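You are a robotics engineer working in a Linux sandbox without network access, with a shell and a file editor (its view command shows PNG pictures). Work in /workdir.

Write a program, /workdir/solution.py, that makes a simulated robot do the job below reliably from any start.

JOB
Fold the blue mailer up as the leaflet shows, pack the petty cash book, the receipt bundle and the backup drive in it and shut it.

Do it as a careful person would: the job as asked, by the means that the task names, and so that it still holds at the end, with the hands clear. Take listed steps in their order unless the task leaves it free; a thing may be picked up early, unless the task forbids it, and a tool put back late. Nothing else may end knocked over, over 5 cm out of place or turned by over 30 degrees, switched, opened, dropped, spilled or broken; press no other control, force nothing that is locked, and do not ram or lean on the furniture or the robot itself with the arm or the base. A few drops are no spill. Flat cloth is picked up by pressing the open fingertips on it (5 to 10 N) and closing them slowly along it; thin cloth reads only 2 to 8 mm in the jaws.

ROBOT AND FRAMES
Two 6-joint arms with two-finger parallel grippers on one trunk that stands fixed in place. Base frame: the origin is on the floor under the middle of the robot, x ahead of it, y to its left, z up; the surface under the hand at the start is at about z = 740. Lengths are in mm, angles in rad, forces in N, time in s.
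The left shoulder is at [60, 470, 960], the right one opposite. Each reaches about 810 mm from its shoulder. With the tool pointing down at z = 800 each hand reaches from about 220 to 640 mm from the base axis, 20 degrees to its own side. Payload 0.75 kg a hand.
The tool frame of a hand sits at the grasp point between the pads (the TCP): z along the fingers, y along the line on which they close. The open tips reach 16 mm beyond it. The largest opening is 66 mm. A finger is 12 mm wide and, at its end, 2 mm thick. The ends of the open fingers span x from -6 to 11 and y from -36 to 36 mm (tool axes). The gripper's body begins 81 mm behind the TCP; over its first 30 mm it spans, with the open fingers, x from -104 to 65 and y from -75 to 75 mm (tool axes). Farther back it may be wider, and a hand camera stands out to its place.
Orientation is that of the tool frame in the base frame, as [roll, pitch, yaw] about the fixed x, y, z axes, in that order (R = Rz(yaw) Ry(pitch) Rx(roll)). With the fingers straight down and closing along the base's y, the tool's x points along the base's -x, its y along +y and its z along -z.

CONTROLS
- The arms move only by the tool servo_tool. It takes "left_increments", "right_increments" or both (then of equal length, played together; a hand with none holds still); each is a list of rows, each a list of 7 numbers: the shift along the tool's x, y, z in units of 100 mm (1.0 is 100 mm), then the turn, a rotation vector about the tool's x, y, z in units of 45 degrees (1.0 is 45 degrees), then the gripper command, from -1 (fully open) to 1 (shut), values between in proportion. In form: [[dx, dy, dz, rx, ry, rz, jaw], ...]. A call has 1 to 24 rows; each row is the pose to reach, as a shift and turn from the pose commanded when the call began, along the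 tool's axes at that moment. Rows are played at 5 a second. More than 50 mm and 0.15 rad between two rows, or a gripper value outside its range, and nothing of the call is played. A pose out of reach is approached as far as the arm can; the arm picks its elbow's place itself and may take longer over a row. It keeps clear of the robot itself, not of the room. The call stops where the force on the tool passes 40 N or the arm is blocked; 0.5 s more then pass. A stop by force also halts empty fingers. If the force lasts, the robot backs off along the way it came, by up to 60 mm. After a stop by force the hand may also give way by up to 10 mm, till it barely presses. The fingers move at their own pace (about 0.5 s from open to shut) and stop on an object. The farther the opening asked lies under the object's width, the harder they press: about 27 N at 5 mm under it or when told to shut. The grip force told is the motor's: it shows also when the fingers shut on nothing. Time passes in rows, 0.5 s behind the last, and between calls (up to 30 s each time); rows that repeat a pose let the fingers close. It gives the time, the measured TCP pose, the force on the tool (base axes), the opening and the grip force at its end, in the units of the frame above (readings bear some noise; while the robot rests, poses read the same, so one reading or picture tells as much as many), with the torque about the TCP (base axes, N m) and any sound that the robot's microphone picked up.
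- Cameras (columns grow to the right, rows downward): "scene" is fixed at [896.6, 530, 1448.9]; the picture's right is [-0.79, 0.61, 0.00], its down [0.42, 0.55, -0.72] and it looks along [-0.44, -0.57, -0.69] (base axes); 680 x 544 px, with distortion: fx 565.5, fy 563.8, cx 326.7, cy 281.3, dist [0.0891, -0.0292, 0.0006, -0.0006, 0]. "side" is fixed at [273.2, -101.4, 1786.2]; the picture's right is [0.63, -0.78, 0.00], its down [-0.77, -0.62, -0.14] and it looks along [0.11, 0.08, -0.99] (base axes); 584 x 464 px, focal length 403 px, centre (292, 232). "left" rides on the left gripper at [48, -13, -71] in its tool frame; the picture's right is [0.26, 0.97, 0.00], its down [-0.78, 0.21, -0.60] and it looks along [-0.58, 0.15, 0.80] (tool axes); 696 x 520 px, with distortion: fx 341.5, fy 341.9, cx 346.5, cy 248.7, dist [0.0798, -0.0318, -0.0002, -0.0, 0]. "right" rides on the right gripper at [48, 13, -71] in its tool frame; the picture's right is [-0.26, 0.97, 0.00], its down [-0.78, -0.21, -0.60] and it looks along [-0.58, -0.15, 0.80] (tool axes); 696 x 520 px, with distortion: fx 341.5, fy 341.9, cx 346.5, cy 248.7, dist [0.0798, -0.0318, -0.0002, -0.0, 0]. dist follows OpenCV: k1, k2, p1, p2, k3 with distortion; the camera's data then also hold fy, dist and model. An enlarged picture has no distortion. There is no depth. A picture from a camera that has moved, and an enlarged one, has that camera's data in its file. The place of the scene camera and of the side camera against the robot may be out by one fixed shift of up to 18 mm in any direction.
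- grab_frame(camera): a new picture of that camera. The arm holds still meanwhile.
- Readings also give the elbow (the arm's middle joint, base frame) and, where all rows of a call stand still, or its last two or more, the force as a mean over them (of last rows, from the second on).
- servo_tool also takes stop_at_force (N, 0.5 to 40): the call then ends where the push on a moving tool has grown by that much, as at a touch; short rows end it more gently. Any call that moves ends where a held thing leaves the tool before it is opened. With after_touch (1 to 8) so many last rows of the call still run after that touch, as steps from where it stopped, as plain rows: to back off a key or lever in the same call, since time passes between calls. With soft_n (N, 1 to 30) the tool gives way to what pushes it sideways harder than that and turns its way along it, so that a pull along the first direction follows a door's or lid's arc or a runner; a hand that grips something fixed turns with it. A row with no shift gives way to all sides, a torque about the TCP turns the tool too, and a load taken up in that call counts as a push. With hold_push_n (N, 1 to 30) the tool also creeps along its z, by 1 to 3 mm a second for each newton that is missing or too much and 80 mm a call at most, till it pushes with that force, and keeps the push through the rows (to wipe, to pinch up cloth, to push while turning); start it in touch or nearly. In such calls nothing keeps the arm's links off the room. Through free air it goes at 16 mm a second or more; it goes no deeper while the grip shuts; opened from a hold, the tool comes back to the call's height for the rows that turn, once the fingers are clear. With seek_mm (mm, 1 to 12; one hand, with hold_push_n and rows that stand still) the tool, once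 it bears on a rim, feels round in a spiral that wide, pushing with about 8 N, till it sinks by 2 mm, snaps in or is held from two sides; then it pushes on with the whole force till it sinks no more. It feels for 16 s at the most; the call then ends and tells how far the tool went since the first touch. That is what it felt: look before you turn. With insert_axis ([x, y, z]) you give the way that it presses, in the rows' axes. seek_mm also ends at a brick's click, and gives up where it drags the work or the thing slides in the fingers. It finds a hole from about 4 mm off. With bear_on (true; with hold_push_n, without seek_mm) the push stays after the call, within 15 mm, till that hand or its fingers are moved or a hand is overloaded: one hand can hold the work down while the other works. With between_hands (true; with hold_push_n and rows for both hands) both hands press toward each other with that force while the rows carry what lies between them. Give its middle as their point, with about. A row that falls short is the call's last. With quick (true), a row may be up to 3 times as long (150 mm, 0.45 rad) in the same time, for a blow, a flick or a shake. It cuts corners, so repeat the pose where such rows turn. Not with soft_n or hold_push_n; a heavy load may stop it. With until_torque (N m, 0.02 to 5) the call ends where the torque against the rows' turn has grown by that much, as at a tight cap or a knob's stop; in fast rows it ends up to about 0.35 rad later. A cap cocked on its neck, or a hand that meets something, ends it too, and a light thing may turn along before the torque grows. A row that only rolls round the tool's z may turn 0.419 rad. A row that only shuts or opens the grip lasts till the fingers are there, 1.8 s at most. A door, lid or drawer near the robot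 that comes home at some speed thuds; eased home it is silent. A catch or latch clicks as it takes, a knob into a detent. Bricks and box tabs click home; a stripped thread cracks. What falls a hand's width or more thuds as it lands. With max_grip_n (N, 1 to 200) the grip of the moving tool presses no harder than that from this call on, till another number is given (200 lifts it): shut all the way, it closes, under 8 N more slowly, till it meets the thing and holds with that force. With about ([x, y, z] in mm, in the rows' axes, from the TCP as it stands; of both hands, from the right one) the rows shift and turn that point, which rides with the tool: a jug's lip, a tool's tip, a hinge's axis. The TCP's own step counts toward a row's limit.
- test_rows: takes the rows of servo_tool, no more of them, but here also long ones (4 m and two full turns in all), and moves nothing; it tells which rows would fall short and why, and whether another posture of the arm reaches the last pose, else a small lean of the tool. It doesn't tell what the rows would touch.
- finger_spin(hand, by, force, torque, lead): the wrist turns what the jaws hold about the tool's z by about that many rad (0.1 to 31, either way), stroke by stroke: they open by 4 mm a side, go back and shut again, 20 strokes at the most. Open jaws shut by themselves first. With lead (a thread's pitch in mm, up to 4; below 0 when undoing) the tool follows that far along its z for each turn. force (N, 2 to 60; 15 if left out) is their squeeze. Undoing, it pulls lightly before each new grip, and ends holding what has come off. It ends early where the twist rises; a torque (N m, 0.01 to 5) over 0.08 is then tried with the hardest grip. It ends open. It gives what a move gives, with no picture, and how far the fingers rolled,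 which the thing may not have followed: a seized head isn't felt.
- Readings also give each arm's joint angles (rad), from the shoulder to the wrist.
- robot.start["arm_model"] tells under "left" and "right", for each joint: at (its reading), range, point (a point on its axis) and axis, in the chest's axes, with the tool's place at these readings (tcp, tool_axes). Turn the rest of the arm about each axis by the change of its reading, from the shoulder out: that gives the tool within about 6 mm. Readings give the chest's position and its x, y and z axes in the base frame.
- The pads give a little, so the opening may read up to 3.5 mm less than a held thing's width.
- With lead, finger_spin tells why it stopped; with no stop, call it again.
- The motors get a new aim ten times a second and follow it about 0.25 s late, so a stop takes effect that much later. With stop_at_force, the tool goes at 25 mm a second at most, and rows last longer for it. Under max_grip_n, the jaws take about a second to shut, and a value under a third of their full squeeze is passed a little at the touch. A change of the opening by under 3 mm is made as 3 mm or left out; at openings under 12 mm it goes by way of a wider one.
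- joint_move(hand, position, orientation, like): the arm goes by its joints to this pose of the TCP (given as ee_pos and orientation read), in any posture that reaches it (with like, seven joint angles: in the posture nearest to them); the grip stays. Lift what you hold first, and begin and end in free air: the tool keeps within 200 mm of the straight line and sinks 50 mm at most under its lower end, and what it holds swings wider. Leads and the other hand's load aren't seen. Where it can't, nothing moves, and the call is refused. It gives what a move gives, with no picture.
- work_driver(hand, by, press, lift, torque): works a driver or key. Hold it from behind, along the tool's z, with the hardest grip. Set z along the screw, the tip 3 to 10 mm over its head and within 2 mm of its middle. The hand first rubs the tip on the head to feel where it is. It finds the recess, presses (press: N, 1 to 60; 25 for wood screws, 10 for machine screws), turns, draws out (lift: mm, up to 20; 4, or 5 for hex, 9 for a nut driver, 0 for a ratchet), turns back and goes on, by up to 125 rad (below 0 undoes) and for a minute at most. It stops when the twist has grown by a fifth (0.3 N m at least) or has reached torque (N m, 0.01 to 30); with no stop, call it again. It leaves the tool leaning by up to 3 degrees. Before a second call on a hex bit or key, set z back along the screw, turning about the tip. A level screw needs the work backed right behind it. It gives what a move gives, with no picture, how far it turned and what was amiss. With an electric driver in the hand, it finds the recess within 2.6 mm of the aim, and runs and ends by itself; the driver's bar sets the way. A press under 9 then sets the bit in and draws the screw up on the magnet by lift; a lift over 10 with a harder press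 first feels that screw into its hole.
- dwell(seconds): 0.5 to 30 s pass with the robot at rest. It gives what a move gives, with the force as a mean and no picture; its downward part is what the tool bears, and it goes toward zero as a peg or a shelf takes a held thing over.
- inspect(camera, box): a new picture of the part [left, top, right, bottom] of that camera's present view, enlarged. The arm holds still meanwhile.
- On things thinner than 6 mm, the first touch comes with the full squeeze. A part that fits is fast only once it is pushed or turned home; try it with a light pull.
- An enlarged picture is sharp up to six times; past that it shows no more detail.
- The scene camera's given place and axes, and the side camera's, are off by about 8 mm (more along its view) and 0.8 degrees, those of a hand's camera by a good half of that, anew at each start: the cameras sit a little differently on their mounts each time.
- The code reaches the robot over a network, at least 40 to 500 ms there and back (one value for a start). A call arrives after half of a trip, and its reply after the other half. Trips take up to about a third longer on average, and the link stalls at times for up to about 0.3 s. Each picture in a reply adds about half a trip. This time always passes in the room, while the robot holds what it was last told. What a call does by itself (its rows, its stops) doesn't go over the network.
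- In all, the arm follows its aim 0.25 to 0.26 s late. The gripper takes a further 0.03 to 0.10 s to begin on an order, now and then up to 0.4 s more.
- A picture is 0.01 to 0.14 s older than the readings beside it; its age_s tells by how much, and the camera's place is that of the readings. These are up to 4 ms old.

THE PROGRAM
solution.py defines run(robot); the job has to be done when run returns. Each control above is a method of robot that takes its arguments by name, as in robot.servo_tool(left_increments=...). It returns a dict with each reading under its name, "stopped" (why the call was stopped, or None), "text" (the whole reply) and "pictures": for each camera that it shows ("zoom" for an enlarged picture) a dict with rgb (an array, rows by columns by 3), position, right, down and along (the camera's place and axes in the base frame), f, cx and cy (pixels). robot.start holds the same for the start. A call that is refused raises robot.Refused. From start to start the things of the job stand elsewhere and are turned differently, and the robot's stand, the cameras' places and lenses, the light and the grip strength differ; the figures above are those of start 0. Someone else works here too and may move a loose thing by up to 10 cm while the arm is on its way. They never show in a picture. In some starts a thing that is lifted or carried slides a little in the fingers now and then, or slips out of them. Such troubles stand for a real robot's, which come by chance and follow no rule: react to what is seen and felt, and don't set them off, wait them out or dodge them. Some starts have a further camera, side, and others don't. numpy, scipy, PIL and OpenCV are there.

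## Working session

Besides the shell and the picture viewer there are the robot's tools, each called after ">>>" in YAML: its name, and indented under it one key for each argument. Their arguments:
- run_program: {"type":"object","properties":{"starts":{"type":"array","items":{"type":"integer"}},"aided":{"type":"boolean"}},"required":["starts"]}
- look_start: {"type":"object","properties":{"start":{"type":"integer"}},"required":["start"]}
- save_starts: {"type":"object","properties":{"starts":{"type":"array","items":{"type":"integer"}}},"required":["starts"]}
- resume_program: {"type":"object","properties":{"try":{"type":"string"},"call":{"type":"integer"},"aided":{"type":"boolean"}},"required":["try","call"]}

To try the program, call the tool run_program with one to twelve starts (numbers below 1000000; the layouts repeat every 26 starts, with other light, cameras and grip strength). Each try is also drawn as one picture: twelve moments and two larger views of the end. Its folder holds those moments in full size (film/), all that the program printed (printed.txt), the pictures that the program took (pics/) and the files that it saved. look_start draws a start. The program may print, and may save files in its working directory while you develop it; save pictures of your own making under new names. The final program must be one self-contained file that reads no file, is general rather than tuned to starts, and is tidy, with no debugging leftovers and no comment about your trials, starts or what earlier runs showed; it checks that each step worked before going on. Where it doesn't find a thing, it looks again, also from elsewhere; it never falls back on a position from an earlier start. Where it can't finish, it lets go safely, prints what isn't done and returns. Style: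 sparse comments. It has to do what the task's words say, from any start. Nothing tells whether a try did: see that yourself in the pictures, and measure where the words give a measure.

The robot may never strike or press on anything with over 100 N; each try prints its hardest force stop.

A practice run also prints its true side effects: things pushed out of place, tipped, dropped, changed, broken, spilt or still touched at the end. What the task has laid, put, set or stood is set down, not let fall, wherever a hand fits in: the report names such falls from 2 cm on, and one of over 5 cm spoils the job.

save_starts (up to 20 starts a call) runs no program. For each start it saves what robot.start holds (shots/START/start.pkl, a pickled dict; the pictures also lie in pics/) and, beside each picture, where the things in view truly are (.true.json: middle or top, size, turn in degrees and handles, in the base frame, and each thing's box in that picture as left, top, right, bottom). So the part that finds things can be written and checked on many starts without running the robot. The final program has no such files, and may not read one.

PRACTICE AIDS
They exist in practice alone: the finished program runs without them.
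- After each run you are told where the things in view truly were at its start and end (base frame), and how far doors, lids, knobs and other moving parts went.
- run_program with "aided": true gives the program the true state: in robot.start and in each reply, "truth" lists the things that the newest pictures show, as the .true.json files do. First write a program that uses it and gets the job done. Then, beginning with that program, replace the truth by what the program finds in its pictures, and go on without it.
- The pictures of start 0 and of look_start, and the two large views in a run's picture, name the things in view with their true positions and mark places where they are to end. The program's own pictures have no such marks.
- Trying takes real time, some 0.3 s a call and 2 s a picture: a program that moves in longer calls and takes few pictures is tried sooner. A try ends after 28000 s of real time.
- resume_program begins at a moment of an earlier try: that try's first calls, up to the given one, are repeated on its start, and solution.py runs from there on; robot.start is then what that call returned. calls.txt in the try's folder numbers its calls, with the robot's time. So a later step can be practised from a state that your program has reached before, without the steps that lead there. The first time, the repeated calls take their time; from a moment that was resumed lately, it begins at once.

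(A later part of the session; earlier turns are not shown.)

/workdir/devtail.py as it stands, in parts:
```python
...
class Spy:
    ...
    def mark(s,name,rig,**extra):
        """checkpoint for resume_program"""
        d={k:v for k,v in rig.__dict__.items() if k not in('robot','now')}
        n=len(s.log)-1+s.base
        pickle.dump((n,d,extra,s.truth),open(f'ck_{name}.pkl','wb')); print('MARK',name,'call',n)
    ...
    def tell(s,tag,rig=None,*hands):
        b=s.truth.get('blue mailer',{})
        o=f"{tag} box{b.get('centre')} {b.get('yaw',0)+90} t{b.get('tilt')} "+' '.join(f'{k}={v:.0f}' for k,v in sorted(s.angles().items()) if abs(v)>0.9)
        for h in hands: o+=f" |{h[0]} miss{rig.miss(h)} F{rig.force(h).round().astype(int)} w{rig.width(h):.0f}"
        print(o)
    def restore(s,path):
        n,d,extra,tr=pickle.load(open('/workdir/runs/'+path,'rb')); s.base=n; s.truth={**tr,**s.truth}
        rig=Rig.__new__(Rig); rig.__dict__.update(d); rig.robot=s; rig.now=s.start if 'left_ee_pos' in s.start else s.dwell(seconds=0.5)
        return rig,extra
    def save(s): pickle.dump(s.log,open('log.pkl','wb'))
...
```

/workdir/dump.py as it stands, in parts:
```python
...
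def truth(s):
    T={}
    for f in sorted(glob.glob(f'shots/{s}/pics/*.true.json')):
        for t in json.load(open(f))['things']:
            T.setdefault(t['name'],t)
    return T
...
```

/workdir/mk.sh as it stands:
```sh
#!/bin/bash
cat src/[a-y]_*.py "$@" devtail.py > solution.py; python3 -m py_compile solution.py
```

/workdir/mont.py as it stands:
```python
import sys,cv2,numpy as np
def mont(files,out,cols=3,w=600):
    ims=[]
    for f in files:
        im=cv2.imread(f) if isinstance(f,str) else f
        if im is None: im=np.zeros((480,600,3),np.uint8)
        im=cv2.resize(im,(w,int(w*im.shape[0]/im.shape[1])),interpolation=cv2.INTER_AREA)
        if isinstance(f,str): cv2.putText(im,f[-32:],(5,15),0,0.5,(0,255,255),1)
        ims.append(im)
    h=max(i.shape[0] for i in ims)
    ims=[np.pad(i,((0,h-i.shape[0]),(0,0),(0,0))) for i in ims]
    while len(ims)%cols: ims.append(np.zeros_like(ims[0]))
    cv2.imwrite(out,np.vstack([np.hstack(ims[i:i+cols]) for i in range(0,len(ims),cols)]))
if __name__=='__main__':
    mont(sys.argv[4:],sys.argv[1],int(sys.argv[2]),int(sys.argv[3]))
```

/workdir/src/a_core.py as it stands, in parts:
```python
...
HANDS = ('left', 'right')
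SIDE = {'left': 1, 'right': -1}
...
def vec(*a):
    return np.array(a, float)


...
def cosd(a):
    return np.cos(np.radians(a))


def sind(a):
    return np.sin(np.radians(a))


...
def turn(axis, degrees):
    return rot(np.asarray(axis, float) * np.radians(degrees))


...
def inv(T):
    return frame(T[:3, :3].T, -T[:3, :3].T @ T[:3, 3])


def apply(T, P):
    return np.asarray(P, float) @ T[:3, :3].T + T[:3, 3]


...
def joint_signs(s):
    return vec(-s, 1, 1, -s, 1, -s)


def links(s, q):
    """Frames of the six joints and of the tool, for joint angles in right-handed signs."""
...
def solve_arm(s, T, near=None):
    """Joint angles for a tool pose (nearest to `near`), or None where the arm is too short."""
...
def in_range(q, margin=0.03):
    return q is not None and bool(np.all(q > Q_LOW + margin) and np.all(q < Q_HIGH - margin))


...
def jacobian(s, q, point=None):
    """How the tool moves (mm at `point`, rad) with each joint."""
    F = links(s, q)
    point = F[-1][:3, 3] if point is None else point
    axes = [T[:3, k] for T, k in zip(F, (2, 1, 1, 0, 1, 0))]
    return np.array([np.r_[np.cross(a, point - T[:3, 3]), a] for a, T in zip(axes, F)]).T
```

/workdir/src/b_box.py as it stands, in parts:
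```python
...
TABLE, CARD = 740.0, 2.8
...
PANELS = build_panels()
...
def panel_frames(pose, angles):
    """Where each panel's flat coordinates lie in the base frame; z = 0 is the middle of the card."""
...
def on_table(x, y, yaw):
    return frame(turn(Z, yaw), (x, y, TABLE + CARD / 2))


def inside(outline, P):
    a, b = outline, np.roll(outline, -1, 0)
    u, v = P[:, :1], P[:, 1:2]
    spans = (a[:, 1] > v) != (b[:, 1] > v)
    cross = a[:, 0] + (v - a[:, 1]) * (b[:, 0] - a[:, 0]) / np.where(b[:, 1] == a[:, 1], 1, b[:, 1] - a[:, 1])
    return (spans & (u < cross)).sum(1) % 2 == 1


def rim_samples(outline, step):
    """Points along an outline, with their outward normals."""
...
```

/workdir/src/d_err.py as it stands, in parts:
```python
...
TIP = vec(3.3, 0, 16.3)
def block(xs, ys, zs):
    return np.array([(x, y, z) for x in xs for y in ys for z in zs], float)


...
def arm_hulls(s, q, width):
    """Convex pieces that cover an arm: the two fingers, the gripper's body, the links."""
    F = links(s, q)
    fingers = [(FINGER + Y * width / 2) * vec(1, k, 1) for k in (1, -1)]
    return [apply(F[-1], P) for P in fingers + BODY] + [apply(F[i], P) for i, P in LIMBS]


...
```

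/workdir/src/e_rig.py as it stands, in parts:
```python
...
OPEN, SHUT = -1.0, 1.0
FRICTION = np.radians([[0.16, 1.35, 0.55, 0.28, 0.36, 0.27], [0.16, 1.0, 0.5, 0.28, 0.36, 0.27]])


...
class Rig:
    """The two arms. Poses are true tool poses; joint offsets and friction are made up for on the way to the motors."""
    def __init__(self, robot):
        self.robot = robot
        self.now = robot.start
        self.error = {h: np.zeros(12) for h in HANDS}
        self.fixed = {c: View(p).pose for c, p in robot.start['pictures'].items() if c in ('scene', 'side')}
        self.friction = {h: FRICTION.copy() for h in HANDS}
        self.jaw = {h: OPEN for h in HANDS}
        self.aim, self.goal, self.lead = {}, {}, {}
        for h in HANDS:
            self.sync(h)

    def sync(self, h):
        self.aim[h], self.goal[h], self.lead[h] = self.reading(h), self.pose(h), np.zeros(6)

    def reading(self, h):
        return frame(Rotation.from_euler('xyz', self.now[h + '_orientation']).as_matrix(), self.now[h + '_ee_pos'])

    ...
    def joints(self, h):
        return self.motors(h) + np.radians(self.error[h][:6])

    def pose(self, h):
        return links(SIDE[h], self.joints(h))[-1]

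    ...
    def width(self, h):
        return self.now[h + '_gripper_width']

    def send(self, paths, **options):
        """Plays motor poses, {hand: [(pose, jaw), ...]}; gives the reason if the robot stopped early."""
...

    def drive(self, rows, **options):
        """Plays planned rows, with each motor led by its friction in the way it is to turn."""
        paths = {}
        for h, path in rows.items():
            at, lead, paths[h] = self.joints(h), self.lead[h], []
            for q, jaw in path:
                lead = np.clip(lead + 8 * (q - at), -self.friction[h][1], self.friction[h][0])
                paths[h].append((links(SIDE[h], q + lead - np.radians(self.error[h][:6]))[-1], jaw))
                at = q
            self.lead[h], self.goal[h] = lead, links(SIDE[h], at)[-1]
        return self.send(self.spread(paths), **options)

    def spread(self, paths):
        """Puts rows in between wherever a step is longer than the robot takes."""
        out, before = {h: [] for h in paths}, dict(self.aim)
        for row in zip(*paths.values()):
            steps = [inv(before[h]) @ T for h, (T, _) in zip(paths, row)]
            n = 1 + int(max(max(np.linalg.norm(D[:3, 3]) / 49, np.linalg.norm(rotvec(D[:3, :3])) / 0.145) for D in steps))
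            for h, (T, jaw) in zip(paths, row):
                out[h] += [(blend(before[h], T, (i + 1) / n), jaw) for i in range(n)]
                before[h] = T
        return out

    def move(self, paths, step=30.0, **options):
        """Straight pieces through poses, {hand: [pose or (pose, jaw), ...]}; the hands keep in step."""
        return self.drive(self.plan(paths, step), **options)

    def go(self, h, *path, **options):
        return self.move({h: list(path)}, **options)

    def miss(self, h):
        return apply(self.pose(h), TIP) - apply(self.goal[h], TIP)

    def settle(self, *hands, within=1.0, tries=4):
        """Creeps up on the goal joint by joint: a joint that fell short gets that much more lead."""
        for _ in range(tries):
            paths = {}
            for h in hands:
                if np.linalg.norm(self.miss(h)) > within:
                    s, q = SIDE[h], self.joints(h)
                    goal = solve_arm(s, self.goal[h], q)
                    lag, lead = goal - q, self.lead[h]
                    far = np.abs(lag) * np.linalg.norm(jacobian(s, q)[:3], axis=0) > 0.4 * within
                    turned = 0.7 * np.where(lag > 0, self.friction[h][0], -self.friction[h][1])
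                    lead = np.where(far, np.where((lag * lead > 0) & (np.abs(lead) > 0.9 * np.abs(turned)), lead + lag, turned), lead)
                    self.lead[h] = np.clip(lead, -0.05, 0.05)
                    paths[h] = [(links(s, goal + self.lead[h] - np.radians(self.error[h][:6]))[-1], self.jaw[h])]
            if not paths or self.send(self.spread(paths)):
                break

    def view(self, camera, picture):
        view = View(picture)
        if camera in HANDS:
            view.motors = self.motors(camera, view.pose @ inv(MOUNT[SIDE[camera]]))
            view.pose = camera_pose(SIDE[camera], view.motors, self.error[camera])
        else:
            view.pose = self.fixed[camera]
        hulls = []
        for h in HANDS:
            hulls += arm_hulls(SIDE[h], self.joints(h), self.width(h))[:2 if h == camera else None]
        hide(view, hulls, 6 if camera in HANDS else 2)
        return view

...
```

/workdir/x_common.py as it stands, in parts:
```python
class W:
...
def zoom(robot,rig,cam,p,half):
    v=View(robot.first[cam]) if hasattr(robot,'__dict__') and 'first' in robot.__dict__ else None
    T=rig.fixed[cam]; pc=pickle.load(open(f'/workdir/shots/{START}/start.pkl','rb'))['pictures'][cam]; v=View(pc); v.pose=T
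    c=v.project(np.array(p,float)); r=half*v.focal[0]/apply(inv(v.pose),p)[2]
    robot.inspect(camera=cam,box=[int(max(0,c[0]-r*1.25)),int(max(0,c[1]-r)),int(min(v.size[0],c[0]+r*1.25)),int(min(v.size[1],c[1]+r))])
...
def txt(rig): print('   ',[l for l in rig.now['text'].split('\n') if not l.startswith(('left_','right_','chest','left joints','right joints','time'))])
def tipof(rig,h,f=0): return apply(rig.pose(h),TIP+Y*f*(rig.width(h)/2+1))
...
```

```bash
cd /workdir; python3 - <<'E'
s=open('src/e_rig.py').read()
s=s.replace('''FRICTION = np.radians([[0.16, 1.35, 0.55, 0.28, 0.36, 0.27], [0.16, 1.0, 0.5, 0.28, 0.36, 0.27]])
''','''

def slack(s, q):
    """How far each joint sags under its command, and how far friction holds it back (rad)."""
    reach = np.linalg.norm(apply(links(s, q)[-1], (0, 0, -130))[:2] - (60, 470 * s)) / 100 - 4
    return (np.radians([0, 0.39 + 0.23 * reach, 0.04 - 0.06 * reach, 0, 0.12, 0]),
            np.radians([0.13, 0.96 + 0.12 * reach, 0.33, 0.14, 0.22, 0.16]))
''')
s=s.replace("        self.friction = {h: FRICTION.copy() for h in HANDS}\n","")
s=s.replace("self.aim, self.goal, self.lead = {}, {}, {}","self.aim, self.goal, self.lean, self.bias = {}, {}, {}, {}")
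s=s.replace("""        self.aim[h], self.goal[h], self.lead[h] = self.reading(h), self.pose(h), np.zeros(6)
""","""        self.aim[h], self.goal[h], self.lean[h], self.bias[h] = self.reading(h), self.pose(h), np.zeros(6), np.zeros(6)

    def command(self, h, q):
        sag, friction = slack(SIDE[h], q)
        return links(SIDE[h], q + self.lean[h] * friction - sag + self.bias[h] - np.radians(self.error[h][:6]))[-1]

    def jump(self, h, T):
        \"\"\"Goes by the joints; afterwards the commanded pose is known exactly.\"\"\"
        q = solve_arm(SIDE[h], T, self.joints(h))
        aim = self.command(h, q)
        self.now = self.robot.joint_move(hand=h, position=aim[:3, 3].tolist(),
                                         orientation=Rotation.from_matrix(aim[:3, :3]).as_euler('xyz').tolist(),
                                         like=np.insert(q * joint_signs(SIDE[h]), 2, 0).tolist())
        self.aim[h], self.goal[h] = aim, T
""")
a=s.index("    def drive("); b=s.index("    def spread(")
s=s[:a]+'''    def drive(self, rows, **options):
        """Plays planned rows, with each motor led by its friction in the way it is to turn."""
        paths = {}
        for h, path in rows.items():
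            at, paths[h] = solve_arm(SIDE[h], self.goal[h], self.joints(h)), []
            for q, jaw in path:
                self.lean[h] = np.clip(self.lean[h] + (q - at) / 0.002, -1, 1)
                self.bias[h] = self.bias[h] * np.exp(-np.abs(q - at).max() / 0.3)
                paths[h].append((self.command(h, q), jaw))
                at = q
            self.goal[h] = links(SIDE[h], at)[-1]
        return self.send(self.spread(paths), **options)

'''+s[b:]
a=s.index("    def settle("); b=s.index("    def view(")
s=s[:a]+'''    def settle(self, *hands, within=1.0, tries=4):
        """Creeps up on the goal joint by joint: a joint that fell short is asked for that much more."""
        for _ in range(tries):
            paths = {}
            for h in hands:
                if np.linalg.norm(self.miss(h)) > within:
                    s, q = SIDE[h], self.joints(h)
                    goal = solve_arm(s, self.goal[h], q)
                    lag = goal - q
                    far = np.abs(lag) * np.linalg.norm(jacobian(s, q)[:3], axis=0) > 0.4 * within
                    self.bias[h] = np.clip(self.bias[h] + far * lag * np.where(lag * self.lean[h] > 0, 1, 0.5), -0.012, 0.012)
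                    self.lean[h] = np.where(far, np.sign(lag), self.lean[h])
                    paths[h] = [(self.command(h, goal), self.jaw[h])]
            if not paths or self.send(self.spread(paths)):
                break

'''+s[b:]
open('src/e_rig.py','w').write(s)
s=open('devtail.py').read()
s=s.replace("        return rig,extra","        if 'lean' not in d: rig.lean={h:np.zeros(6) for h in HANDS}; rig.bias={h:np.zeros(6) for h in HANDS}\n        return rig,extra")
open('devtail.py','w').write(s)
E
cat > e7.py <<'E'
START=15
def experiment(robot):
    rig,x=robot.restore('007_start15/ck_cal.pkl'); w=W(x['place'])
    L,R='left','right'
    zoom(robot,rig,'side',(335,150,740),110)
    H=lambda z: w.at(-1,(0,0,z),-90,20,0)
    P=lambda v,z,t=15: w.at(1,(0,v,z),-90,t,0,34)
    t0=rig.now['time']
    rig.jump(L,P(264,80)); rig.jump(R,H(120)); print(rig.miss(L),rig.miss(R),rig.now['time']-t0); txt(rig)
    rig.move({R:[(H(80),SHUT),H(12)],L:[P(264,80),P(264,12)]})
    print(rig.miss(L),rig.miss(R))
    for i in range(3):
        rig.settle(L,R,within=0.7,tries=1); print(rig.miss(L),rig.miss(R))
    rig.go(R,H(-5),step=3); robot.tell('hold',rig,R); print(tipof(rig,R))
    robot.mark('held',rig,place=x['place'])
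    tp=lambda: apply(inv(w.T),tipof(rig,L,1))
    rig.go(L,P(264,-2),step=2); robot.tell(f'down {tp()}',rig,L)
    for v,z in ((256,-2),(252,-2),(248,-2),(247,1),(246,3),(245,6),(244,10),(242,20),(236,40),(228,60)):
        rig.go(L,P(v,z),step=1.5 if z<12 else 3); robot.tell(f'{v} z{z} {tp()}',rig,L)
    zoom(robot,rig,'scene',(335,200,770),110)
E
./mk.sh x_common.py e7.py
```

```text
(no output)
```

>>> resume_program:
  try: "007_start15"
  call: 47
  aided: true

```text
start 15: the program ran to its end; ended at 117 s after 20 calls; force stops 1, the hardest at 40 N; side effects: records is still touched; picture: runs/013_start15/film.png
truly, at the start (base frame, mm): blue mailer middle [335.0, 11.0, 741.0], turned -92.0 degrees; petty cash book middle [694.0, -173.0, 748.0], turned 175.0 degrees; blue mailer inside top [339.0, 10.0, 743.0], turned -92.0 degrees; receipt bundle middle [517.0, -294.0, 748.0], turned -155.0 degrees; backup drive middle [722.0, 280.0, 748.0], turned -37.0 degrees; blue mailer left outer wall middle [341.0, 153.0, 741.0], turned to 0.0 degrees (shut 90.0, open 0.0); blue mailer left wall top middle [342.0, 191.0, 741.0], turned to 0.0 degrees (shut 90.0, open 0.0); blue mailer right inner wall middle [327.0, -207.0, 741.0], turned to 0.0 degrees (shut 90.0, open 0.0); blue mailer right wall top middle [329.0, -170.0, 741.0], turned to 0.0 degrees (shut 90.0, open 0.0); blue mailer left front ear middle [241.0, 149.0, 741.0], turned to -0.0 degrees (shut 90.0, open 0.0); blue mailer left inner wall middle [344.0, 229.0, 741.0], turned to 0.0 degrees (shut 90.0, open 0.0); blue mailer right outer wall middle [330.0, -132.0, 741.0], turned to 0.0 degrees (shut 90.0, open 0.0); blue mailer right back ear middle [430.0, -128.0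, 741.0], turned to 0.0 degrees (shut 90.0, open 0.0); blue mailer left back ear middle [440.0, 142.0, 741.0], turned to 0.0 degrees (shut 90.0, open 0.0); blue mailer front wall middle [235.0, 14.0, 741.0], turned to 0.0 degrees (shut 90.0, open 0.0); blue mailer back wall middle [437.0, 7.0, 741.0], turned to -0.0 degrees (shut 90.0, open 0.0)
truly, at the end (base frame, mm): blue mailer middle [339.0, 3.0, 741.0], turned -92.0 degrees; petty cash book middle [694.0, -173.0, 748.0], turned 175.0 degrees; blue mailer inside top [343.0, 3.0, 743.0], turned -92.0 degrees; receipt bundle middle [517.0, -294.0, 748.0], turned -155.0 degrees; backup drive middle [722.0, 280.0, 748.0], turned -37.0 degrees; blue mailer left inner wall middle [345.0, 221.0, 742.0], turned to -0.0 degrees (shut 90.0, open 0.0); blue mailer left wall top middle [344.0, 184.0, 742.0], turned to 0.0 degrees (shut 90.0, open 0.0); blue mailer back wall middle [440.0, 0.0, 741.0], turned to -0.0 degrees (shut 90.0, open 0.0); blue mailer left outer wall middle [343.0, 146.0, 742.0], turned to 0.3 degrees (shut 90.0, open 0.0); blue mailer front wall middle [238.0, 6.0, 742.0], turned to 0.0 degrees (shut 90.0, open 0.0); blue mailer left back ear middle [442.0, 135.0, 742.0], turned to 0.0 degrees (shut 90.0, open 0.0); blue mailer left front ear middle [243.0, 141.0, 742.0], turned to 0.0 degrees (shut 90.0, open 0.0); blue mailer right outer wall middle [334.0, -140.0, 741.0], turned to -0.0 degrees (shut 90.0, open 0.0); blue mailer right back ear middle [434.0, -135.0, 742.0], turned to 0.0 degrees (shut 90.0, open 0.0); blue mailer right front ear middle [235.0, -128.0, 742.0], turned to 0.0 degrees (shut 90.0, open 0.0); blue mailer right wall top middle [333.0, -177.0, 741.0], turned to 0.0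 degrees (shut 90.0, open 0.0)
truly, parts that move: blue mailer left outer wall turns from 90 (shut) to 0 (open) degrees: 0 at the start, 0 to 0.3 on the way, 0.3 at the end; blue mailer left wall top turns from 90 (shut) to 0 (open) degrees: 0 at the start, 0 to 0 on the way, 0 at the end; blue mailer right inner wall turns from 90 (shut) to 0 (open) degrees: 0 at the start, 0 to 0 on the way, 0 at the end; blue mailer right wall top turns from 90 (shut) to 0 (open) degrees: 0 at the start, 0 to 0 on the way, 0 at the end; blue mailer left front ear turns from 90 (shut) to 0 (open) degrees: -0 at the start, -0 to -0 on the way, 0 at the end; blue mailer left inner wall turns from 90 (shut) to 0 (open) degrees: 0 at the start, 0 to 0 on the way, -0 at the end; blue mailer right outer wall turns from 90 (shut) to 0 (open) degrees: 0 at the start, 0 to 0 on the way, -0 at the end; blue mailer right back ear turns from 90 (shut) to 0 (open) degrees: 0 at the start, 0 to 0 on the way, 0 at the end
[1.  0.9 1. ] [-2.  -5.4 -2.3] 4.5
    []
[-2.6  2.2 -5.6] [-1.9 -3.4 -8.7]
[-3.2  1.7 -4.2] [-2.1 -3.4 -7.8]
[-0.7  0.1 -1.5] [-1.4 -2.  -3.4]
[-0.8  1.  -1.4] [-0.2 -0.7 -1.5]
hold box[337.0, 14.0, 741.0] -2.0 t0  |r miss[1.4 2.9 7.9] F[ -5 -10  13] w0
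[333.2  10.  742.9]
MARK held call 55
down [ -1.9 265.7   0.9] box[337.0, 14.0, 741.0] -2.0 t0  |l miss[-1.7  1.8  2.8] F[-4  4 14] w66
256 z-2 [ -1.5 265.4   0.7] box[337.0, 15.0, 741.0] -2.0 t0  |l miss[-0.3  9.4  2.5] F[-16  23  26] w66
252 z-2 [ -1.7 265.3   0.9] box[338.0, 15.0, 741.0] -2.0 t0  |l miss[0. 0. 0.] F[0 2 9] w66
248 z-2 [  2.  258.1   1.2] box[338.0, 15.0, 741.0] -2.0 t0  |l miss[3.4 9.9 3. ] F[-9 21 23] w66
247 z1 [  2.  246.3   3.4] box[339.0, 4.0, 742.0] -2.0 t0  |l miss[ 1.9 -0.8  2.4] F[-2  1 -3] w66
246 z3 [  1.9 246.    4. ] box[339.0, 4.0, 742.0] -2.0 t0  |l miss[ 1.8 -0.1  0.9] F[ 1  1 -4] w66
245 z6 [ -0.1 245.8   4.6] box[339.0, 3.0, 741.0] -2.0 t0  |l miss[-0.1  0.7 -1.6] F[ 0  1 -5] w66
244 z10 [  0.4 244.    9.1] box[339.0, 3.0, 741.0] -2.0 t0  |l miss[ 0.4 -0.  -1.1] F[ 0  1 -5] w66
242 z20 [ -0.  241.8  20. ] box[339.0, 3.0, 741.0] -2.0 t0  |l miss[-0.1 -0.3 -0.1] F[ 1  0 -4] w66
236 z40 [ -0.5 236.4  38. ] box[339.0, 3.0, 741.0] -2.0 t0  |l miss[-0.5  0.4 -2.2] F[ 0  1 -5] w66
228 z60 [  0.6 228.7  58.8] box[339.0, 3.0, 741.0] -2.0 t0  |l miss[ 0.6  0.6 -1.4] F[ 0  1 -6] w66
```

```bash
cd /workdir; cat >> x_common.py <<'E'
GAUGE=vec(-3.8,-3.5,-0.2)
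def wtrue(robot):
    b=robot.truth['blue mailer']; return W(vec(b['centre'][0],b['centre'][1],b['yaw']+90)+GAUGE)
E
cat > e7.py <<'E'
START=15
def experiment(robot):
    rig,x=robot.restore('013_start15/ck_held.pkl')
    L,R='left','right'
    zoom(robot,rig,'side',(335,150,740),110); w=wtrue(robot)
    P=lambda v,z,t=7: w.at(1,(0,v,z),-90,t,0,33)
    tp=lambda: apply(inv(w.T),apply(rig.pose(L),TIP+Y*rig.width(L)/2))
    rig.go(L,P(258,10),step=3); rig.settle(L)
    rig.go(L,P(258,-2),step=2); robot.tell(f'down {tp()}',rig,L,R); z0=tp()[2]
    rig.go(L,P(258,z0-1),step=2); robot.tell(f'unload {tp()}',rig,L)
    rig.go(L,(P(258,z0-1),SHUT),max_grip_n=3); robot.tell(f'shut {tp()}',rig,L); print(rig.now['left_finger_force'])
    for z in (0,1,2,3,5,8,12,20,30,45,60):
        rig.go(L,P(258-z*z/280,z0+z),step=0.5 if z<6 else 2); robot.tell(f'z{z} {tp()}',rig,L)
    zoom(robot,rig,'scene',(335,200,770),110)
E
./mk.sh x_common.py e7.py
```

```text
(no output)
```

>>> resume_program:
  try: "013_start15"
  call: 55
  aided: true

```text
start 15: the program ran to its end; ended at 131 s after 21 calls; force stops 0; side effects: records is still touched; picture: runs/014_start15/film.png
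truly, at the start (base frame, mm): blue mailer middle [335.0, 11.0, 741.0], turned -92.0 degrees; petty cash book middle [694.0, -173.0, 748.0], turned 175.0 degrees; blue mailer inside top [339.0, 10.0, 743.0], turned -92.0 degrees; receipt bundle middle [517.0, -294.0, 748.0], turned -155.0 degrees; backup drive middle [722.0, 280.0, 748.0], turned -37.0 degrees; blue mailer left outer wall middle [341.0, 153.0, 741.0], turned to 0.0 degrees (shut 90.0, open 0.0); blue mailer left wall top middle [342.0, 191.0, 741.0], turned to 0.0 degrees (shut 90.0, open 0.0); blue mailer right inner wall middle [327.0, -207.0, 741.0], turned to 0.0 degrees (shut 90.0, open 0.0); blue mailer right wall top middle [329.0, -170.0, 741.0], turned to 0.0 degrees (shut 90.0, open 0.0); blue mailer left front ear middle [241.0, 149.0, 741.0], turned to -0.0 degrees (shut 90.0, open 0.0); blue mailer left inner wall middle [344.0, 229.0, 741.0], turned to 0.0 degrees (shut 90.0, open 0.0); blue mailer right outer wall middle [330.0, -132.0, 741.0], turned to 0.0 degrees (shut 90.0, open 0.0); blue mailer right back ear middle [430.0, -128.0, 741.0], turned to 0.0 degrees (shut 90.0, open 0.0); blue mailer left back ear middle [440.0, 142.0, 741.0], turned to 0.0 degrees (shut 90.0, open 0.0); blue mailer front wall middle [235.0, 14.0, 741.0], turned to 0.0 degrees (shut 90.0, open 0.0); blue mailer back wall middle [437.0, 7.0, 741.0], turned to -0.0 degrees (shut 90.0, open 0.0)
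truly, at the end (base frame, mm): blue mailer middle [339.0, 14.0, 741.0], turned -92.0 degrees; petty cash book middle [694.0, -173.0, 748.0], turned 175.0 degrees; blue mailer inside top [343.0, 14.0, 743.0], turned -92.0 degrees; receipt bundle middle [517.0, -294.0, 748.0], turned -155.0 degrees; backup drive middle [722.0, 280.0, 748.0], turned -37.0 degrees; blue mailer left inner wall middle [346.0, 232.0, 742.0], turned to -0.3 degrees (shut 90.0, open 0.0); blue mailer left wall top middle [345.0, 195.0, 742.0], turned to -0.4 degrees (shut 90.0, open 0.0); blue mailer back wall middle [440.0, 11.0, 741.0], turned to 0.0 degrees (shut 90.0, open 0.0); blue mailer left outer wall middle [344.0, 157.0, 742.0], turned to 0.4 degrees (shut 90.0, open 0.0); blue mailer front wall middle [238.0, 18.0, 742.0], turned to 0.0 degrees (shut 90.0, open 0.0); blue mailer right outer wall middle [333.0, -129.0, 742.0], turned to 0.0 degrees (shut 90.0, open 0.0); blue mailer left front ear middle [244.0, 153.0, 742.0], turned to 0.0 degrees (shut 90.0, open 0.0); blue mailer left back ear middle [443.0, 146.0, 742.0], turned to 0.0 degrees (shut 90.0, open 0.0); blue mailer right back ear middle [433.0, -124.0, 742.0], turned to 0.0 degrees (shut 90.0, open 0.0); blue mailer right front ear middle [234.0, -117.0, 742.0], turned to 0.0 degrees (shut 90.0, open 0.0); blue mailer right wall top middle [332.0, -167.0, 742.0], turned to -0.0 degrees (shut 90.0, open 0.0)
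truly, parts that move: blue mailer left outer wall turns from 90 (shut) to 0 (open) degrees: 0 at the start, 0 to 8.3 on the way, 0.4 at the end; blue mailer left wall top turns from 90 (shut) to 0 (open) degrees: 0 at the start, -0.4 to 9.2 on the way, -0.4 at the end; blue mailer right inner wall turns from 90 (shut) to 0 (open) degrees: 0 at the start, 0 to 0 on the way, 0 at the end; blue mailer right wall top turns from 90 (shut) to 0 (open) degrees: 0 at the start, 0 to 0 on the way, -0 at the end; blue mailer left front ear turns from 90 (shut) to 0 (open) degrees: -0 at the start, -0 to -0 on the way, 0 at the end; blue mailer left inner wall turns from 90 (shut) to 0 (open) degrees: 0 at the start, -0.3 to 8.7 on the way, -0.3 at the end; blue mailer right outer wall turns from 90 (shut) to 0 (open) degrees: 0 at the start, 0 to 0 on the way, 0 at the end; blue mailer right back ear turns from 90 (shut) to 0 (open) degrees: 0 at the start, 0 to 0 on the way, 0 at the end
down [  1.4 254.9   1. ] box[338.0, 15.0, 741.0] -2.0 t0  |l miss[ 1.1 -3.1  3.3] F[-3  3 11] w66 |r miss[2.5 4.  8.1] F[-4 -4  9] w0
unload [  0.9 256.    1.2] box[338.0, 15.0, 741.0] -2.0 t0  |l miss[ 0.8 -2.   1.2] F[-1  1 -3] w66
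shut [  1.8 252.5   2.2] box[338.0, 15.0, 741.0] -2.0 t0  |l miss[1.8 0.9 1.3] F[ 3  2 -2] w53
2.2
z0 [  1.8 252.5   2.3] box[338.0, 15.0, 741.0] -2.0 t0  |l miss[1.9 1.  0.4] F[ 5  1 -3] w53
z1 [  2.  252.4   2.2] box[338.0, 15.0, 741.0] -2.0 t0  |l miss[ 2.1  2.4 -1. ] F[ 4  3 -3] w50
z2 [  2.  252.4   2.3] box[338.0, 15.0, 741.0] -2.0 t0  |l miss[ 2.1  2.4 -1.9] F[ 3  4 -5] w50
z3 [  2.  252.5   2.5] box[338.0, 15.0, 741.0] -2.0 t0  |l miss[ 2.1  2.6 -2.7] F[ 5  2 -5] w50
z5 [  1.8 252.7   4.5] box[338.0, 15.0, 741.0] -2.0 t0 outerL=1 |l miss[ 1.9  2.8 -2.7] F[ 3  2 -5] w50
z8 [  1.7 252.2   7.5] box[338.0, 15.0, 741.0] -2.0 t0 outerL=2 |l miss[ 1.8  2.6 -2.7] F[ 3  2 -5] w49
z12 [  1.6 251.7  11.2] box[338.0, 14.0, 741.0] -2.0 t0 innerL=1 outerL=2 topL=2 |l miss[ 1.6  4.  -3.2] F[ 4  4 -4] w46
z20 [  1.5 250.8  19.3] box[338.0, 14.0, 741.0] -2.0 t0 innerL=4 outerL=4 topL=4 |l miss[ 1.6  4.1 -3.1] F[ 4  3 -5] w46
z30 [  0.4 248.3  29.4] box[338.0, 14.0, 741.0] -2.0 t0 innerL=6 outerL=5 topL=6 |l miss[ 0.7  5.2 -3.4] F[ 2  4 -4] w42
z45 [ -0.1 244.   43.1] box[338.0, 14.0, 741.0] -2.0 t0 innerL=9 outerL=8 topL=9 |l miss[ 0.2  4.9 -4.6] F[ 2  4 -4] w42
z60 [ -1.9 216.2  61.9] box[339.0, 14.0, 741.0] -2.0 t0  |l miss[-1.8  1.1 -2.8] F[ 2  0 -2] w6
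```

```bash
cd /workdir
cat > chk.py <<'E'
from dev import *
from scipy.spatial import ConvexHull
exec(open('x_common.py').read())
NAMES=['fA','fB','rail','d405','bridge','cam','neck','upper','fore','fore2','wrist']
def plate(o):
    g=np.stack(np.meshgrid(np.arange(o[:,0].min(),o[:,0].max(),5),np.arange(o[:,1].min(),o[:,1].max(),5)),-1).reshape(-1,2)
    g=g[inside(o,g)]; return np.vstack([np.c_[g,np.zeros(len(g))],rim_samples(o,2)[0]])
PL={n:plate(p[3]) for n,p in PANELS.items()}
def sd(H,P):
    e=ConvexHull(H).equations; return (P@e[:,:3].T+e[:,3]).max(1).min()
def dense(H): return np.linspace(H[:,None],H[None],6).reshape(-1,3)
BEAM=block((-100,158),(-700,700),(840,905))
def check(tag,box,ang,hands,lim=15):
    """hands: {s:(T,width)}"""
    F=panel_frames(box,ang); HH={}; out=[]
    for s,(T,wd) in hands.items():
        q=solve_arm(s,T)
        if q is None: out.append(f'{s} UNREACH'); continue
        if not in_range(q): out.append(f'{s} RANGE')
        out.append(f'q{s}{np.degrees(q[3:]).round().astype(int)}')
        HH[s]=arm_hulls(s,q,wd)
        for nm,H in zip(NAMES,HH[s]):
            for n in PANELS:
                d=sd(H,apply(F[n],PL[n]))-1.4
                if d<lim and not(n=='floor' and nm[0]=='f'): out.append(f'{"LR"[s<0]}.{nm}-{n}:{d:.0f}')
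            if nm not in('upper',):
                d=sd(BEAM,dense(H))
                if d<lim: out.append(f'{"LR"[s<0]}.{nm}-BEAM:{d:.0f}')
            if nm[0]!='f' and H[:,2].min()<TABLE+25: out.append(f'{"LR"[s<0]}.{nm}-TABLE:{H[:,2].min()-TABLE:.0f}')
    if len(HH)==2:
        d,a,b=min((max(sd(A,dense(B)),sd(B,dense(A))),na,nb) for na,A in zip(NAMES,HH[1]) for nb,B in zip(NAMES,HH[-1]))
        out.append(f'HH {a}-{b}:{d:.0f}')
    print(tag,' '.join(out))
E
cat > c1.py <<'E'
from chk import *
w=W((335,0,0)); box=on_table(335,0,0)
for hd,t,sp in((-60,30,-90),(-50,35,-60),(-60,30,0),(-45,35,-135),(-60,30,-150),(-60,30,90)):
    check(f'hold{hd,t,sp}',box,dict(back=102,lid=10,tuck=3),{-1:(w.at(-1,(-25,50,3),hd,t,sp),0)})
def arcp(u0,r,th,v): return (u0+r*cosd(th),v,r*sind(th))
for sp in (0,180):
  for th in (0,25,45):
    check(f'ski sp{sp} {th}',box,dict(back=th+4,earBL=40),{1:(w.at(1,vec(*arcp(66.5,45,th,92))+Z*3,-90,48,sp,33),66)},8)
for th in (25,50,75,100):
    p=vec(*arcp(66.5,225,th,70)); p+=14*vec(sind(th),0,-cosd(th))
    for hd,t,sp in((-80,80,0),(-80,80,-90),(-80,80,90)):
        check(f'push {th} {sp}',box,dict(back=th),{1:(w.at(1,p,hd,t,sp),0)},8)
E
python3 c1.py
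```

```text
hold(-60, 30, -90) q-1[  5   4 -35] R.rail-lid:6 R.rail-wingR:8 R.wrist-lid:11 R.wrist-wingR:13
hold(-50, 35, -60) q-1[-114    8  114] R.d405-lid:13 R.d405-tuck:14 R.wrist-BEAM:12
hold(-60, 30, 0) q-1[ 9  4 49] R.d405-lid:-15 R.d405-wingR:-23 R.wrist-lid:10 R.wrist-wingR:8
hold(-45, 35, -135) q-1[-102   11   28] R.fA-front:13 R.d405-BEAM:1 R.wrist-BEAM:-0
hold(-60, 30, -150) q-1[  4   4 -94] R.rail-lid:14 R.d405-BEAM:11 R.cam-wingR:15 R.wrist-lid:14
hold(-60, 30, 90) q-1[ 10   3 139] R.rail-lid:6 R.rail-wingR:8 R.wrist-lid:13 R.wrist-wingR:11
ski sp0 0 q1[-75  41  28] L.fA-back:-3 L.fA-earBL:-9
ski sp0 25 q1[-73  41  25] L.fA-back:-5 L.fA-earBL:-10 L.fA-wingL:6
ski sp0 45 q1[-73  41  25] L.fA-back:-5 L.fA-earBL:-8 L.fA-wingL:0 L.d405-wingL:-9
ski sp180 0 q1[ -82   42 -137] L.fA-back:-1 L.fA-earBL:6 L.rail-TABLE:-15 L.cam-TABLE:19
ski sp180 25 q1[ -81   42 -139] L.fA-back:-2 L.fA-earBL:1 L.rail-TABLE:4
ski sp180 45 q1[ -81   42 -140] L.fA-back:-3 L.fA-lid:3 L.fA-earBL:-3 L.fA-wingL:1 L.fB-outerL:5 L.fB-topL:7 L.fB-innerL:5 L.rail-TABLE:16
push 25 0 q1[-98  59  42] L.fA-lid:8 L.fA-tuck:5 L.fB-lid:8 L.fB-tuck:-7 L.rail-TABLE:21 L.cam-wingL:-6
push 25 -90 q1[-99  59 133] L.fA-tuck:-6 L.fB-lid:5 L.fB-tuck:-7 L.rail-wingL:-3
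push 25 90 q1[-99  59 -47] L.fA-lid:5 L.fA-tuck:-7 L.fB-tuck:-3 L.rail-wingL:-3 L.d405-TABLE:-7
push 50 0 q1[-102   58   47] L.fA-tuck:0 L.fB-tuck:-8
push 50 -90 q1[-102   58  138] L.fA-tuck:-3 L.fB-lid:6 L.fB-tuck:-8
push 50 90 q1[-103   58  -42] L.fA-lid:6 L.fA-tuck:-8 L.fB-tuck:-1
push 75 0 q1[-108   56   54] L.fA-tuck:-2 L.fB-tuck:-7
push 75 -90 q1[-108   56  144] L.fA-tuck:2 L.fB-tuck:-7 L.cam-wingL:4
push 75 90 q1[-109   57  -35] L.fA-lid:3 L.fA-tuck:-7 L.fB-tuck:3
push 100 0 q1[-120   55   65] L.fA-tuck:-3 L.fB-tuck:-4
push 100 -90 q1[-120   54  155] L.fB-tuck:-6
push 100 90 q1[-120   55  -24] L.fA-tuck:-5
```

```bash
cd /workdir; cat >> chk.py <<'E'
def clear(s,T,wd,box,angs,skip=('floor',),q4=14,others=()):
    q=solve_arm(s,T)
    if q is None or not in_range(q,0.1) or abs(q[4])<np.radians(q4): return -99,'',q
    best=(99,'')
    P=[(n,apply(F[n],PL[n])) for F in [panel_frames(box,a) for a in angs] for n in PANELS if n not in skip]
    allP=np.vstack([p for n,p in P]); lab=sum([[n]*len(p) for n,p in P],[])
    for nm,H in zip(NAMES,arm_hulls(s,q,wd)):
        if nm=='upper': continue
        e=ConvexHull(H).equations; d=(allP@e[:,:3].T+e[:,3]).max(1); i=d.argmin()
        best=min(best,(d[i]-1.4+(12 if nm in('fA','fB') else 0),nm+'-'+lab[i]),(sd(BEAM,dense(H)),nm+'-BEAM'))
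        if nm[0]!='f': best=min(best,(H[:,2].min()-TABLE-10,nm+'-TABLE'))
        for O in others: best=min(best,(sd(O,dense(H)),nm+'-other'))
    return *best,q
def search(s,w,p,wd,box,angs,hs=range(-150,31,15),ts=(0,10,20,30,40,50),sps=range(-180,180,30),n=6,**k):
    R=[]
    for hd in hs:
        for t in ts:
            if t==0 and hd!=hs[0]: continue
            for sp in sps:
                d,nm,q=clear(s,w.at(s,p,hd,t,sp),wd,box,angs,**k)
                if d>-99: R.append((round(d,1),hd,t,sp,nm,np.degrees(q[3:]).round().astype(int).tolist()))
    R.sort(reverse=True)
    for r in R[:n]: print(r)
E
cat > c1.py <<'E'
from chk import *
w=W((335,0,0)); box=on_table(335,0,0)
search(-1,w,(-42,60,3),0,box,[dict(back=102,lid=10,tuck=3)],hs=range(-120,1,15),ts=(10,20,30,40,48),n=10)
E
time python3 c1.py
```

```text
(np.float64(26.2), -15, 20, -90, 'fA-front', [-30, 33, 1])
(np.float64(25.8), 0, 20, -90, 'rail-BEAM', [-29, 41, 1])
(np.float64(23.3), -30, 20, -90, 'rail-lid', [-27, 27, -2])
(np.float64(20.7), -15, 20, 60, 'rail-lid', [-30, 33, 151])
(np.float64(20.6), 0, 20, -60, 'rail-lid', [-29, 41, 30])
(np.float64(20.4), 0, 20, 60, 'rail-lid', [-29, 40, 151])
(np.float64(19.6), -15, 20, -60, 'd405-tuck', [-29, 33, 31])
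(np.float64(17.9), -30, 20, 120, 'rail-lid', [-28, 26, -151])
(np.float64(17.8), -30, 20, -120, 'd405-BEAM', [-27, 26, -31])
(np.float64(17.6), -30, 20, 60, 'rail-lid', [-27, 26, 148])
real	0m5.660s
user	0m10.029s
sys	0m0.915s
```

```bash
cd /workdir; cat >> x_common.py <<'E'
def local(rig,h,w,f=0): return apply(inv(w.T),apply(rig.pose(h),TIP+Y*SIDE[h]*f*rig.width(h)/2))*vec(1,SIDE[h],1)
def hold(robot,rig,h,w,p,att,depth=8):
    s=SIDE[h]; H=lambda z: w.at(s,(*p,z),*att)
    rig.go(h,(H(90),SHUT),H(14)); rig.settle(h,within=2,tries=2); rig.go(h,H(3-depth),step=3)
def edge_lift(robot,rig,h,w,hinge,n,L,end,att,f,shrink=3,grip=3,out=6):
    s=SIDE[h]; hinge=vec(*hinge,0); n=vec(*n,0)
    P=lambda r,z: w.at(s,hinge+n*r+Z*z,*att,33*f)
    rig.go(h,(P(L+out,50),OPEN),P(L+out,10)); rig.settle(h,tries=3)
    rig.go(h,P(L+out,-2),step=2); z0=local(rig,h,w,f)[2]; robot.tell(f'down {local(rig,h,w,f)}',rig,h)
    rig.go(h,P(L+out,z0-1),step=2)
    rig.go(h,(P(L+out,z0-1),SHUT),max_grip_n=grip); robot.tell(f'shut {local(rig,h,w,f)}',rig,h)
    rs=lambda a: L-shrink*a/end
    rig.go(h,P(L+out-1,z0+4),*[P(rs(a)*cosd(a)+out-1,z0+3+rs(a)*sind(a)) for a in np.linspace(0,end,7)[1:]],step=3)
    robot.tell(f'lifted {local(rig,h,w,f)}',rig,h)
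    rig.go(h,(rig.goal[h],OPEN),max_grip_n=200); rig.go(h,rig.goal[h]); robot.tell('free',rig,h)
E
cat > e9.py <<'E'
START=15
def experiment(robot):
    rig,x=robot.restore('007_start15/ck_cal.pkl'); w=W(x['place'])
    L,R='left','right'
    zoom(robot,rig,'side',(450,100,740),130)
    rig.jump(L,w.at(1,(100,200,120),-90,7,0)); rig.jump(R,w.at(-1,(-42,60,150),-15,20,-90))
    hold(robot,rig,R,w,(-42,60),(-15,20,-90)); robot.tell('hold',rig,R); w=wtrue(robot)
    robot.mark('held',rig)
    edge_lift(robot,rig,L,w,(96,105),(0,1),62.5,48,(-90,7,0),1)
    robot.mark('ear',rig)
    w=wtrue(robot)
    S=lambda u,v,z: w.at(1,(u,v,z),-90,48,0,33)
    rig.go(L,w.at(1,(105,190,70),-90,7,0,33),S(105,185,50),S(105,180,8),step=15); rig.settle(L)
    for u,v,z in ((105,140,5),(107,118,4),(110,105,5),(111,92,6)):
        rig.go(L,S(u,v,z),step=4); robot.tell(f'{local(rig,L,w,1)}',rig,L)
    zoom(robot,rig,'scene',(450,100,770),110)
    for th in (20,35,48):
        rig.go(L,S(66.5+45*cosd(th),92,45*sind(th)),step=4); robot.tell(f'{local(rig,L,w,1)}',rig,L)
    zoom(robot,rig,'scene',(450,100,770),150)
    rig.go(L,S(110,150,40),S(110,200,40),step=8); robot.tell('out',rig,L,R)
    robot.mark('back1',rig)
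E
./mk.sh x_common.py e9.py
```

```text
(no output)
```

>>> resume_program:
  try: "007_start15"
  call: 47
  aided: true

```text
start 15: the program ran to its end; ended at 134 s after 28 calls; force stops 0; side effects: none; picture: runs/015_start15/film.png
truly, at the start (base frame, mm): blue mailer middle [335.0, 11.0, 741.0], turned -92.0 degrees; petty cash book middle [694.0, -173.0, 748.0], turned 175.0 degrees; blue mailer inside top [339.0, 10.0, 743.0], turned -92.0 degrees; receipt bundle middle [517.0, -294.0, 748.0], turned -155.0 degrees; backup drive middle [722.0, 280.0, 748.0], turned -37.0 degrees; blue mailer left outer wall middle [341.0, 153.0, 741.0], turned to 0.0 degrees (shut 90.0, open 0.0); blue mailer left wall top middle [342.0, 191.0, 741.0], turned to 0.0 degrees (shut 90.0, open 0.0); blue mailer right inner wall middle [327.0, -207.0, 741.0], turned to 0.0 degrees (shut 90.0, open 0.0); blue mailer right wall top middle [329.0, -170.0, 741.0], turned to 0.0 degrees (shut 90.0, open 0.0); blue mailer left front ear middle [241.0, 149.0, 741.0], turned to -0.0 degrees (shut 90.0, open 0.0); blue mailer left inner wall middle [344.0, 229.0, 741.0], turned to 0.0 degrees (shut 90.0, open 0.0); blue mailer right outer wall middle [330.0, -132.0, 741.0], turned to 0.0 degrees (shut 90.0, open 0.0); blue mailer right back ear middle [430.0, -128.0, 741.0], turned to 0.0 degrees (shut 90.0, open 0.0); blue mailer left back ear middle [440.0, 142.0, 741.0], turned to 0.0 degrees (shut 90.0, open 0.0); blue mailer front wall middle [235.0, 14.0, 741.0], turned to 0.0 degrees (shut 90.0, open 0.0); blue mailer back wall middle [437.0, 7.0, 741.0], turned to -0.0 degrees (shut 90.0, open 0.0)
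truly, at the end (base frame, mm): blue mailer middle [331.0, -52.0, 742.0], turned -96.0 degrees; petty cash book middle [694.0, -173.0, 748.0], turned 175.0 degrees; blue mailer inside top [335.0, -52.0, 743.0], turned -96.0 degrees; receipt bundle middle [517.0, -294.0, 748.0], turned -155.0 degrees; backup drive middle [722.0, 280.0, 748.0], turned -37.0 degrees; blue mailer front wall middle [231.0, -42.0, 741.0], turned to 0.0 degrees (shut 90.0, open 0.0); blue mailer left inner wall middle [352.0, 165.0, 742.0], turned to -0.0 degrees (shut 90.0, open 0.0); blue mailer left wall top middle [348.0, 128.0, 742.0], turned to 0.0 degrees (shut 90.0, open 0.0); blue mailer left back ear middle [443.0, 73.0, 742.0], turned to 0.0 degrees (shut 90.0, open 0.0); blue mailer right front ear middle [219.0, -176.0, 742.0], turned to 0.0 degrees (shut 90.0, open 0.0); blue mailer right outer wall middle [317.0, -194.0, 742.0], turned to 0.0 degrees (shut 90.0, open 0.0); blue mailer left front ear middle [245.0, 92.0, 742.0], turned to 0.0 degrees (shut 90.0, open 0.0); blue mailer back wall middle [432.0, -62.0, 742.0], turned to -0.0 degrees (shut 90.0, open 0.0); blue mailer left outer wall middle [345.0, 91.0, 742.0], turned to 0.0 degrees (shut 90.0, open 0.0); blue mailer left lid wing middle [543.0, 51.0, 742.0], turned to 0.0 degrees (shut 90.0, open 0.0); blue mailer right wall top middle [313.0, -232.0, 742.0], turned to 0.0 degrees (shut 90.0, open 0.0)
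truly, parts that move: blue mailer left outer wall turns from 90 (shut) to 0 (open) degrees: 0 at the start, 0 to 0 on the way, 0 at the end; blue mailer left wall top turns from 90 (shut) to 0 (open) degrees: 0 at the start, 0 to 0 on the way, 0 at the end; blue mailer right inner wall turns from 90 (shut) to 0 (open) degrees: 0 at the start, 0 to 0 on the way, 0 at the end; blue mailer right wall top turns from 90 (shut) to 0 (open) degrees: 0 at the start, 0 to 0 on the way, 0 at the end; blue mailer left front ear turns from 90 (shut) to 0 (open) degrees: -0 at the start, -0 to -0 on the way, 0 at the end; blue mailer left inner wall turns from 90 (shut) to 0 (open) degrees: 0 at the start, 0 to 0 on the way, -0 at the end; blue mailer right outer wall turns from 90 (shut) to 0 (open) degrees: 0 at the start, 0 to 0 on the way, 0 at the end; blue mailer right back ear turns from 90 (shut) to 0 (open) degrees: 0 at the start, 0 to 0 on the way, 0 at the end
hold box[335.0, 11.0, 741.0] -2.0 t0  |r miss[0. 0. 0.] F[-1 -3  2] w0
MARK held call 52
down [ 98.1 173.8   1.2] box[335.0, 11.0, 741.0] -2.0 t0  |l miss[2.3 0.2 3.4] F[-8  7 10] w66
shut [ 99.9 139.9   7.9] box[335.0, 8.0, 742.0] -2.0 t0  |l miss[ 3.9 -1.1  3.7] F[ 2 -2 -2] w0
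lifted [ 96.4 119.9  48.5] box[335.0, 8.0, 742.0] -2.0 t0  |l miss[ 0.5  2.7 -4. ] F[-2  2 -2] w0
free box[335.0, 8.0, 742.0] -2.0 t0  |l miss[ 0.6  2.6 -3.8] F[ 2 -2  1] w66
MARK ear call 62
[108.3 141.9   5.9] box[334.0, -10.0, 742.0] -4.0 t0  |l miss[3.5 1.9 0.8] F[-4  6  8] w66
[110.9 119.6   5.7] box[334.0, -29.0, 742.0] -5.0 t0  |l miss[4.2 1.7 1.6] F[-4  6  9] w66
[112.6 107.4   5.7] box[334.0, -40.0, 742.0] -5.0 t0  |l miss[3.  2.5 0.6] F[-4  5  8] w66
[112.6  94.9   5.6] box[332.0, -51.0, 742.0] -6.0 t0  |l miss[ 2.   3.  -0.5] F[-5  6  7] w66
[105.7  94.6   6.4] box[331.0, -52.0, 742.0] -6.0 t0  |l miss[-2.6  2.4 -9.2] F[ 6 -4 -6] w66
[101.7  94.7  16.8] box[331.0, -52.0, 742.0] -6.0 t0  |l miss[-1.2  2.5 -9.2] F[ 6 -4 -5] w66
[93.4 94.8 24.4] box[331.0, -52.0, 742.0] -6.0 t0  |l miss[-2.7  2.6 -9.3] F[ 6 -4 -4] w66
out box[331.0, -52.0, 742.0] -6.0 t0  |l miss[-4.7  0.7 -8.3] F[ 5 -2 -5] w66 |r miss[-0.4 -0.4 -3.2] F[0 0 1] w0
MARK back1 call 75
```

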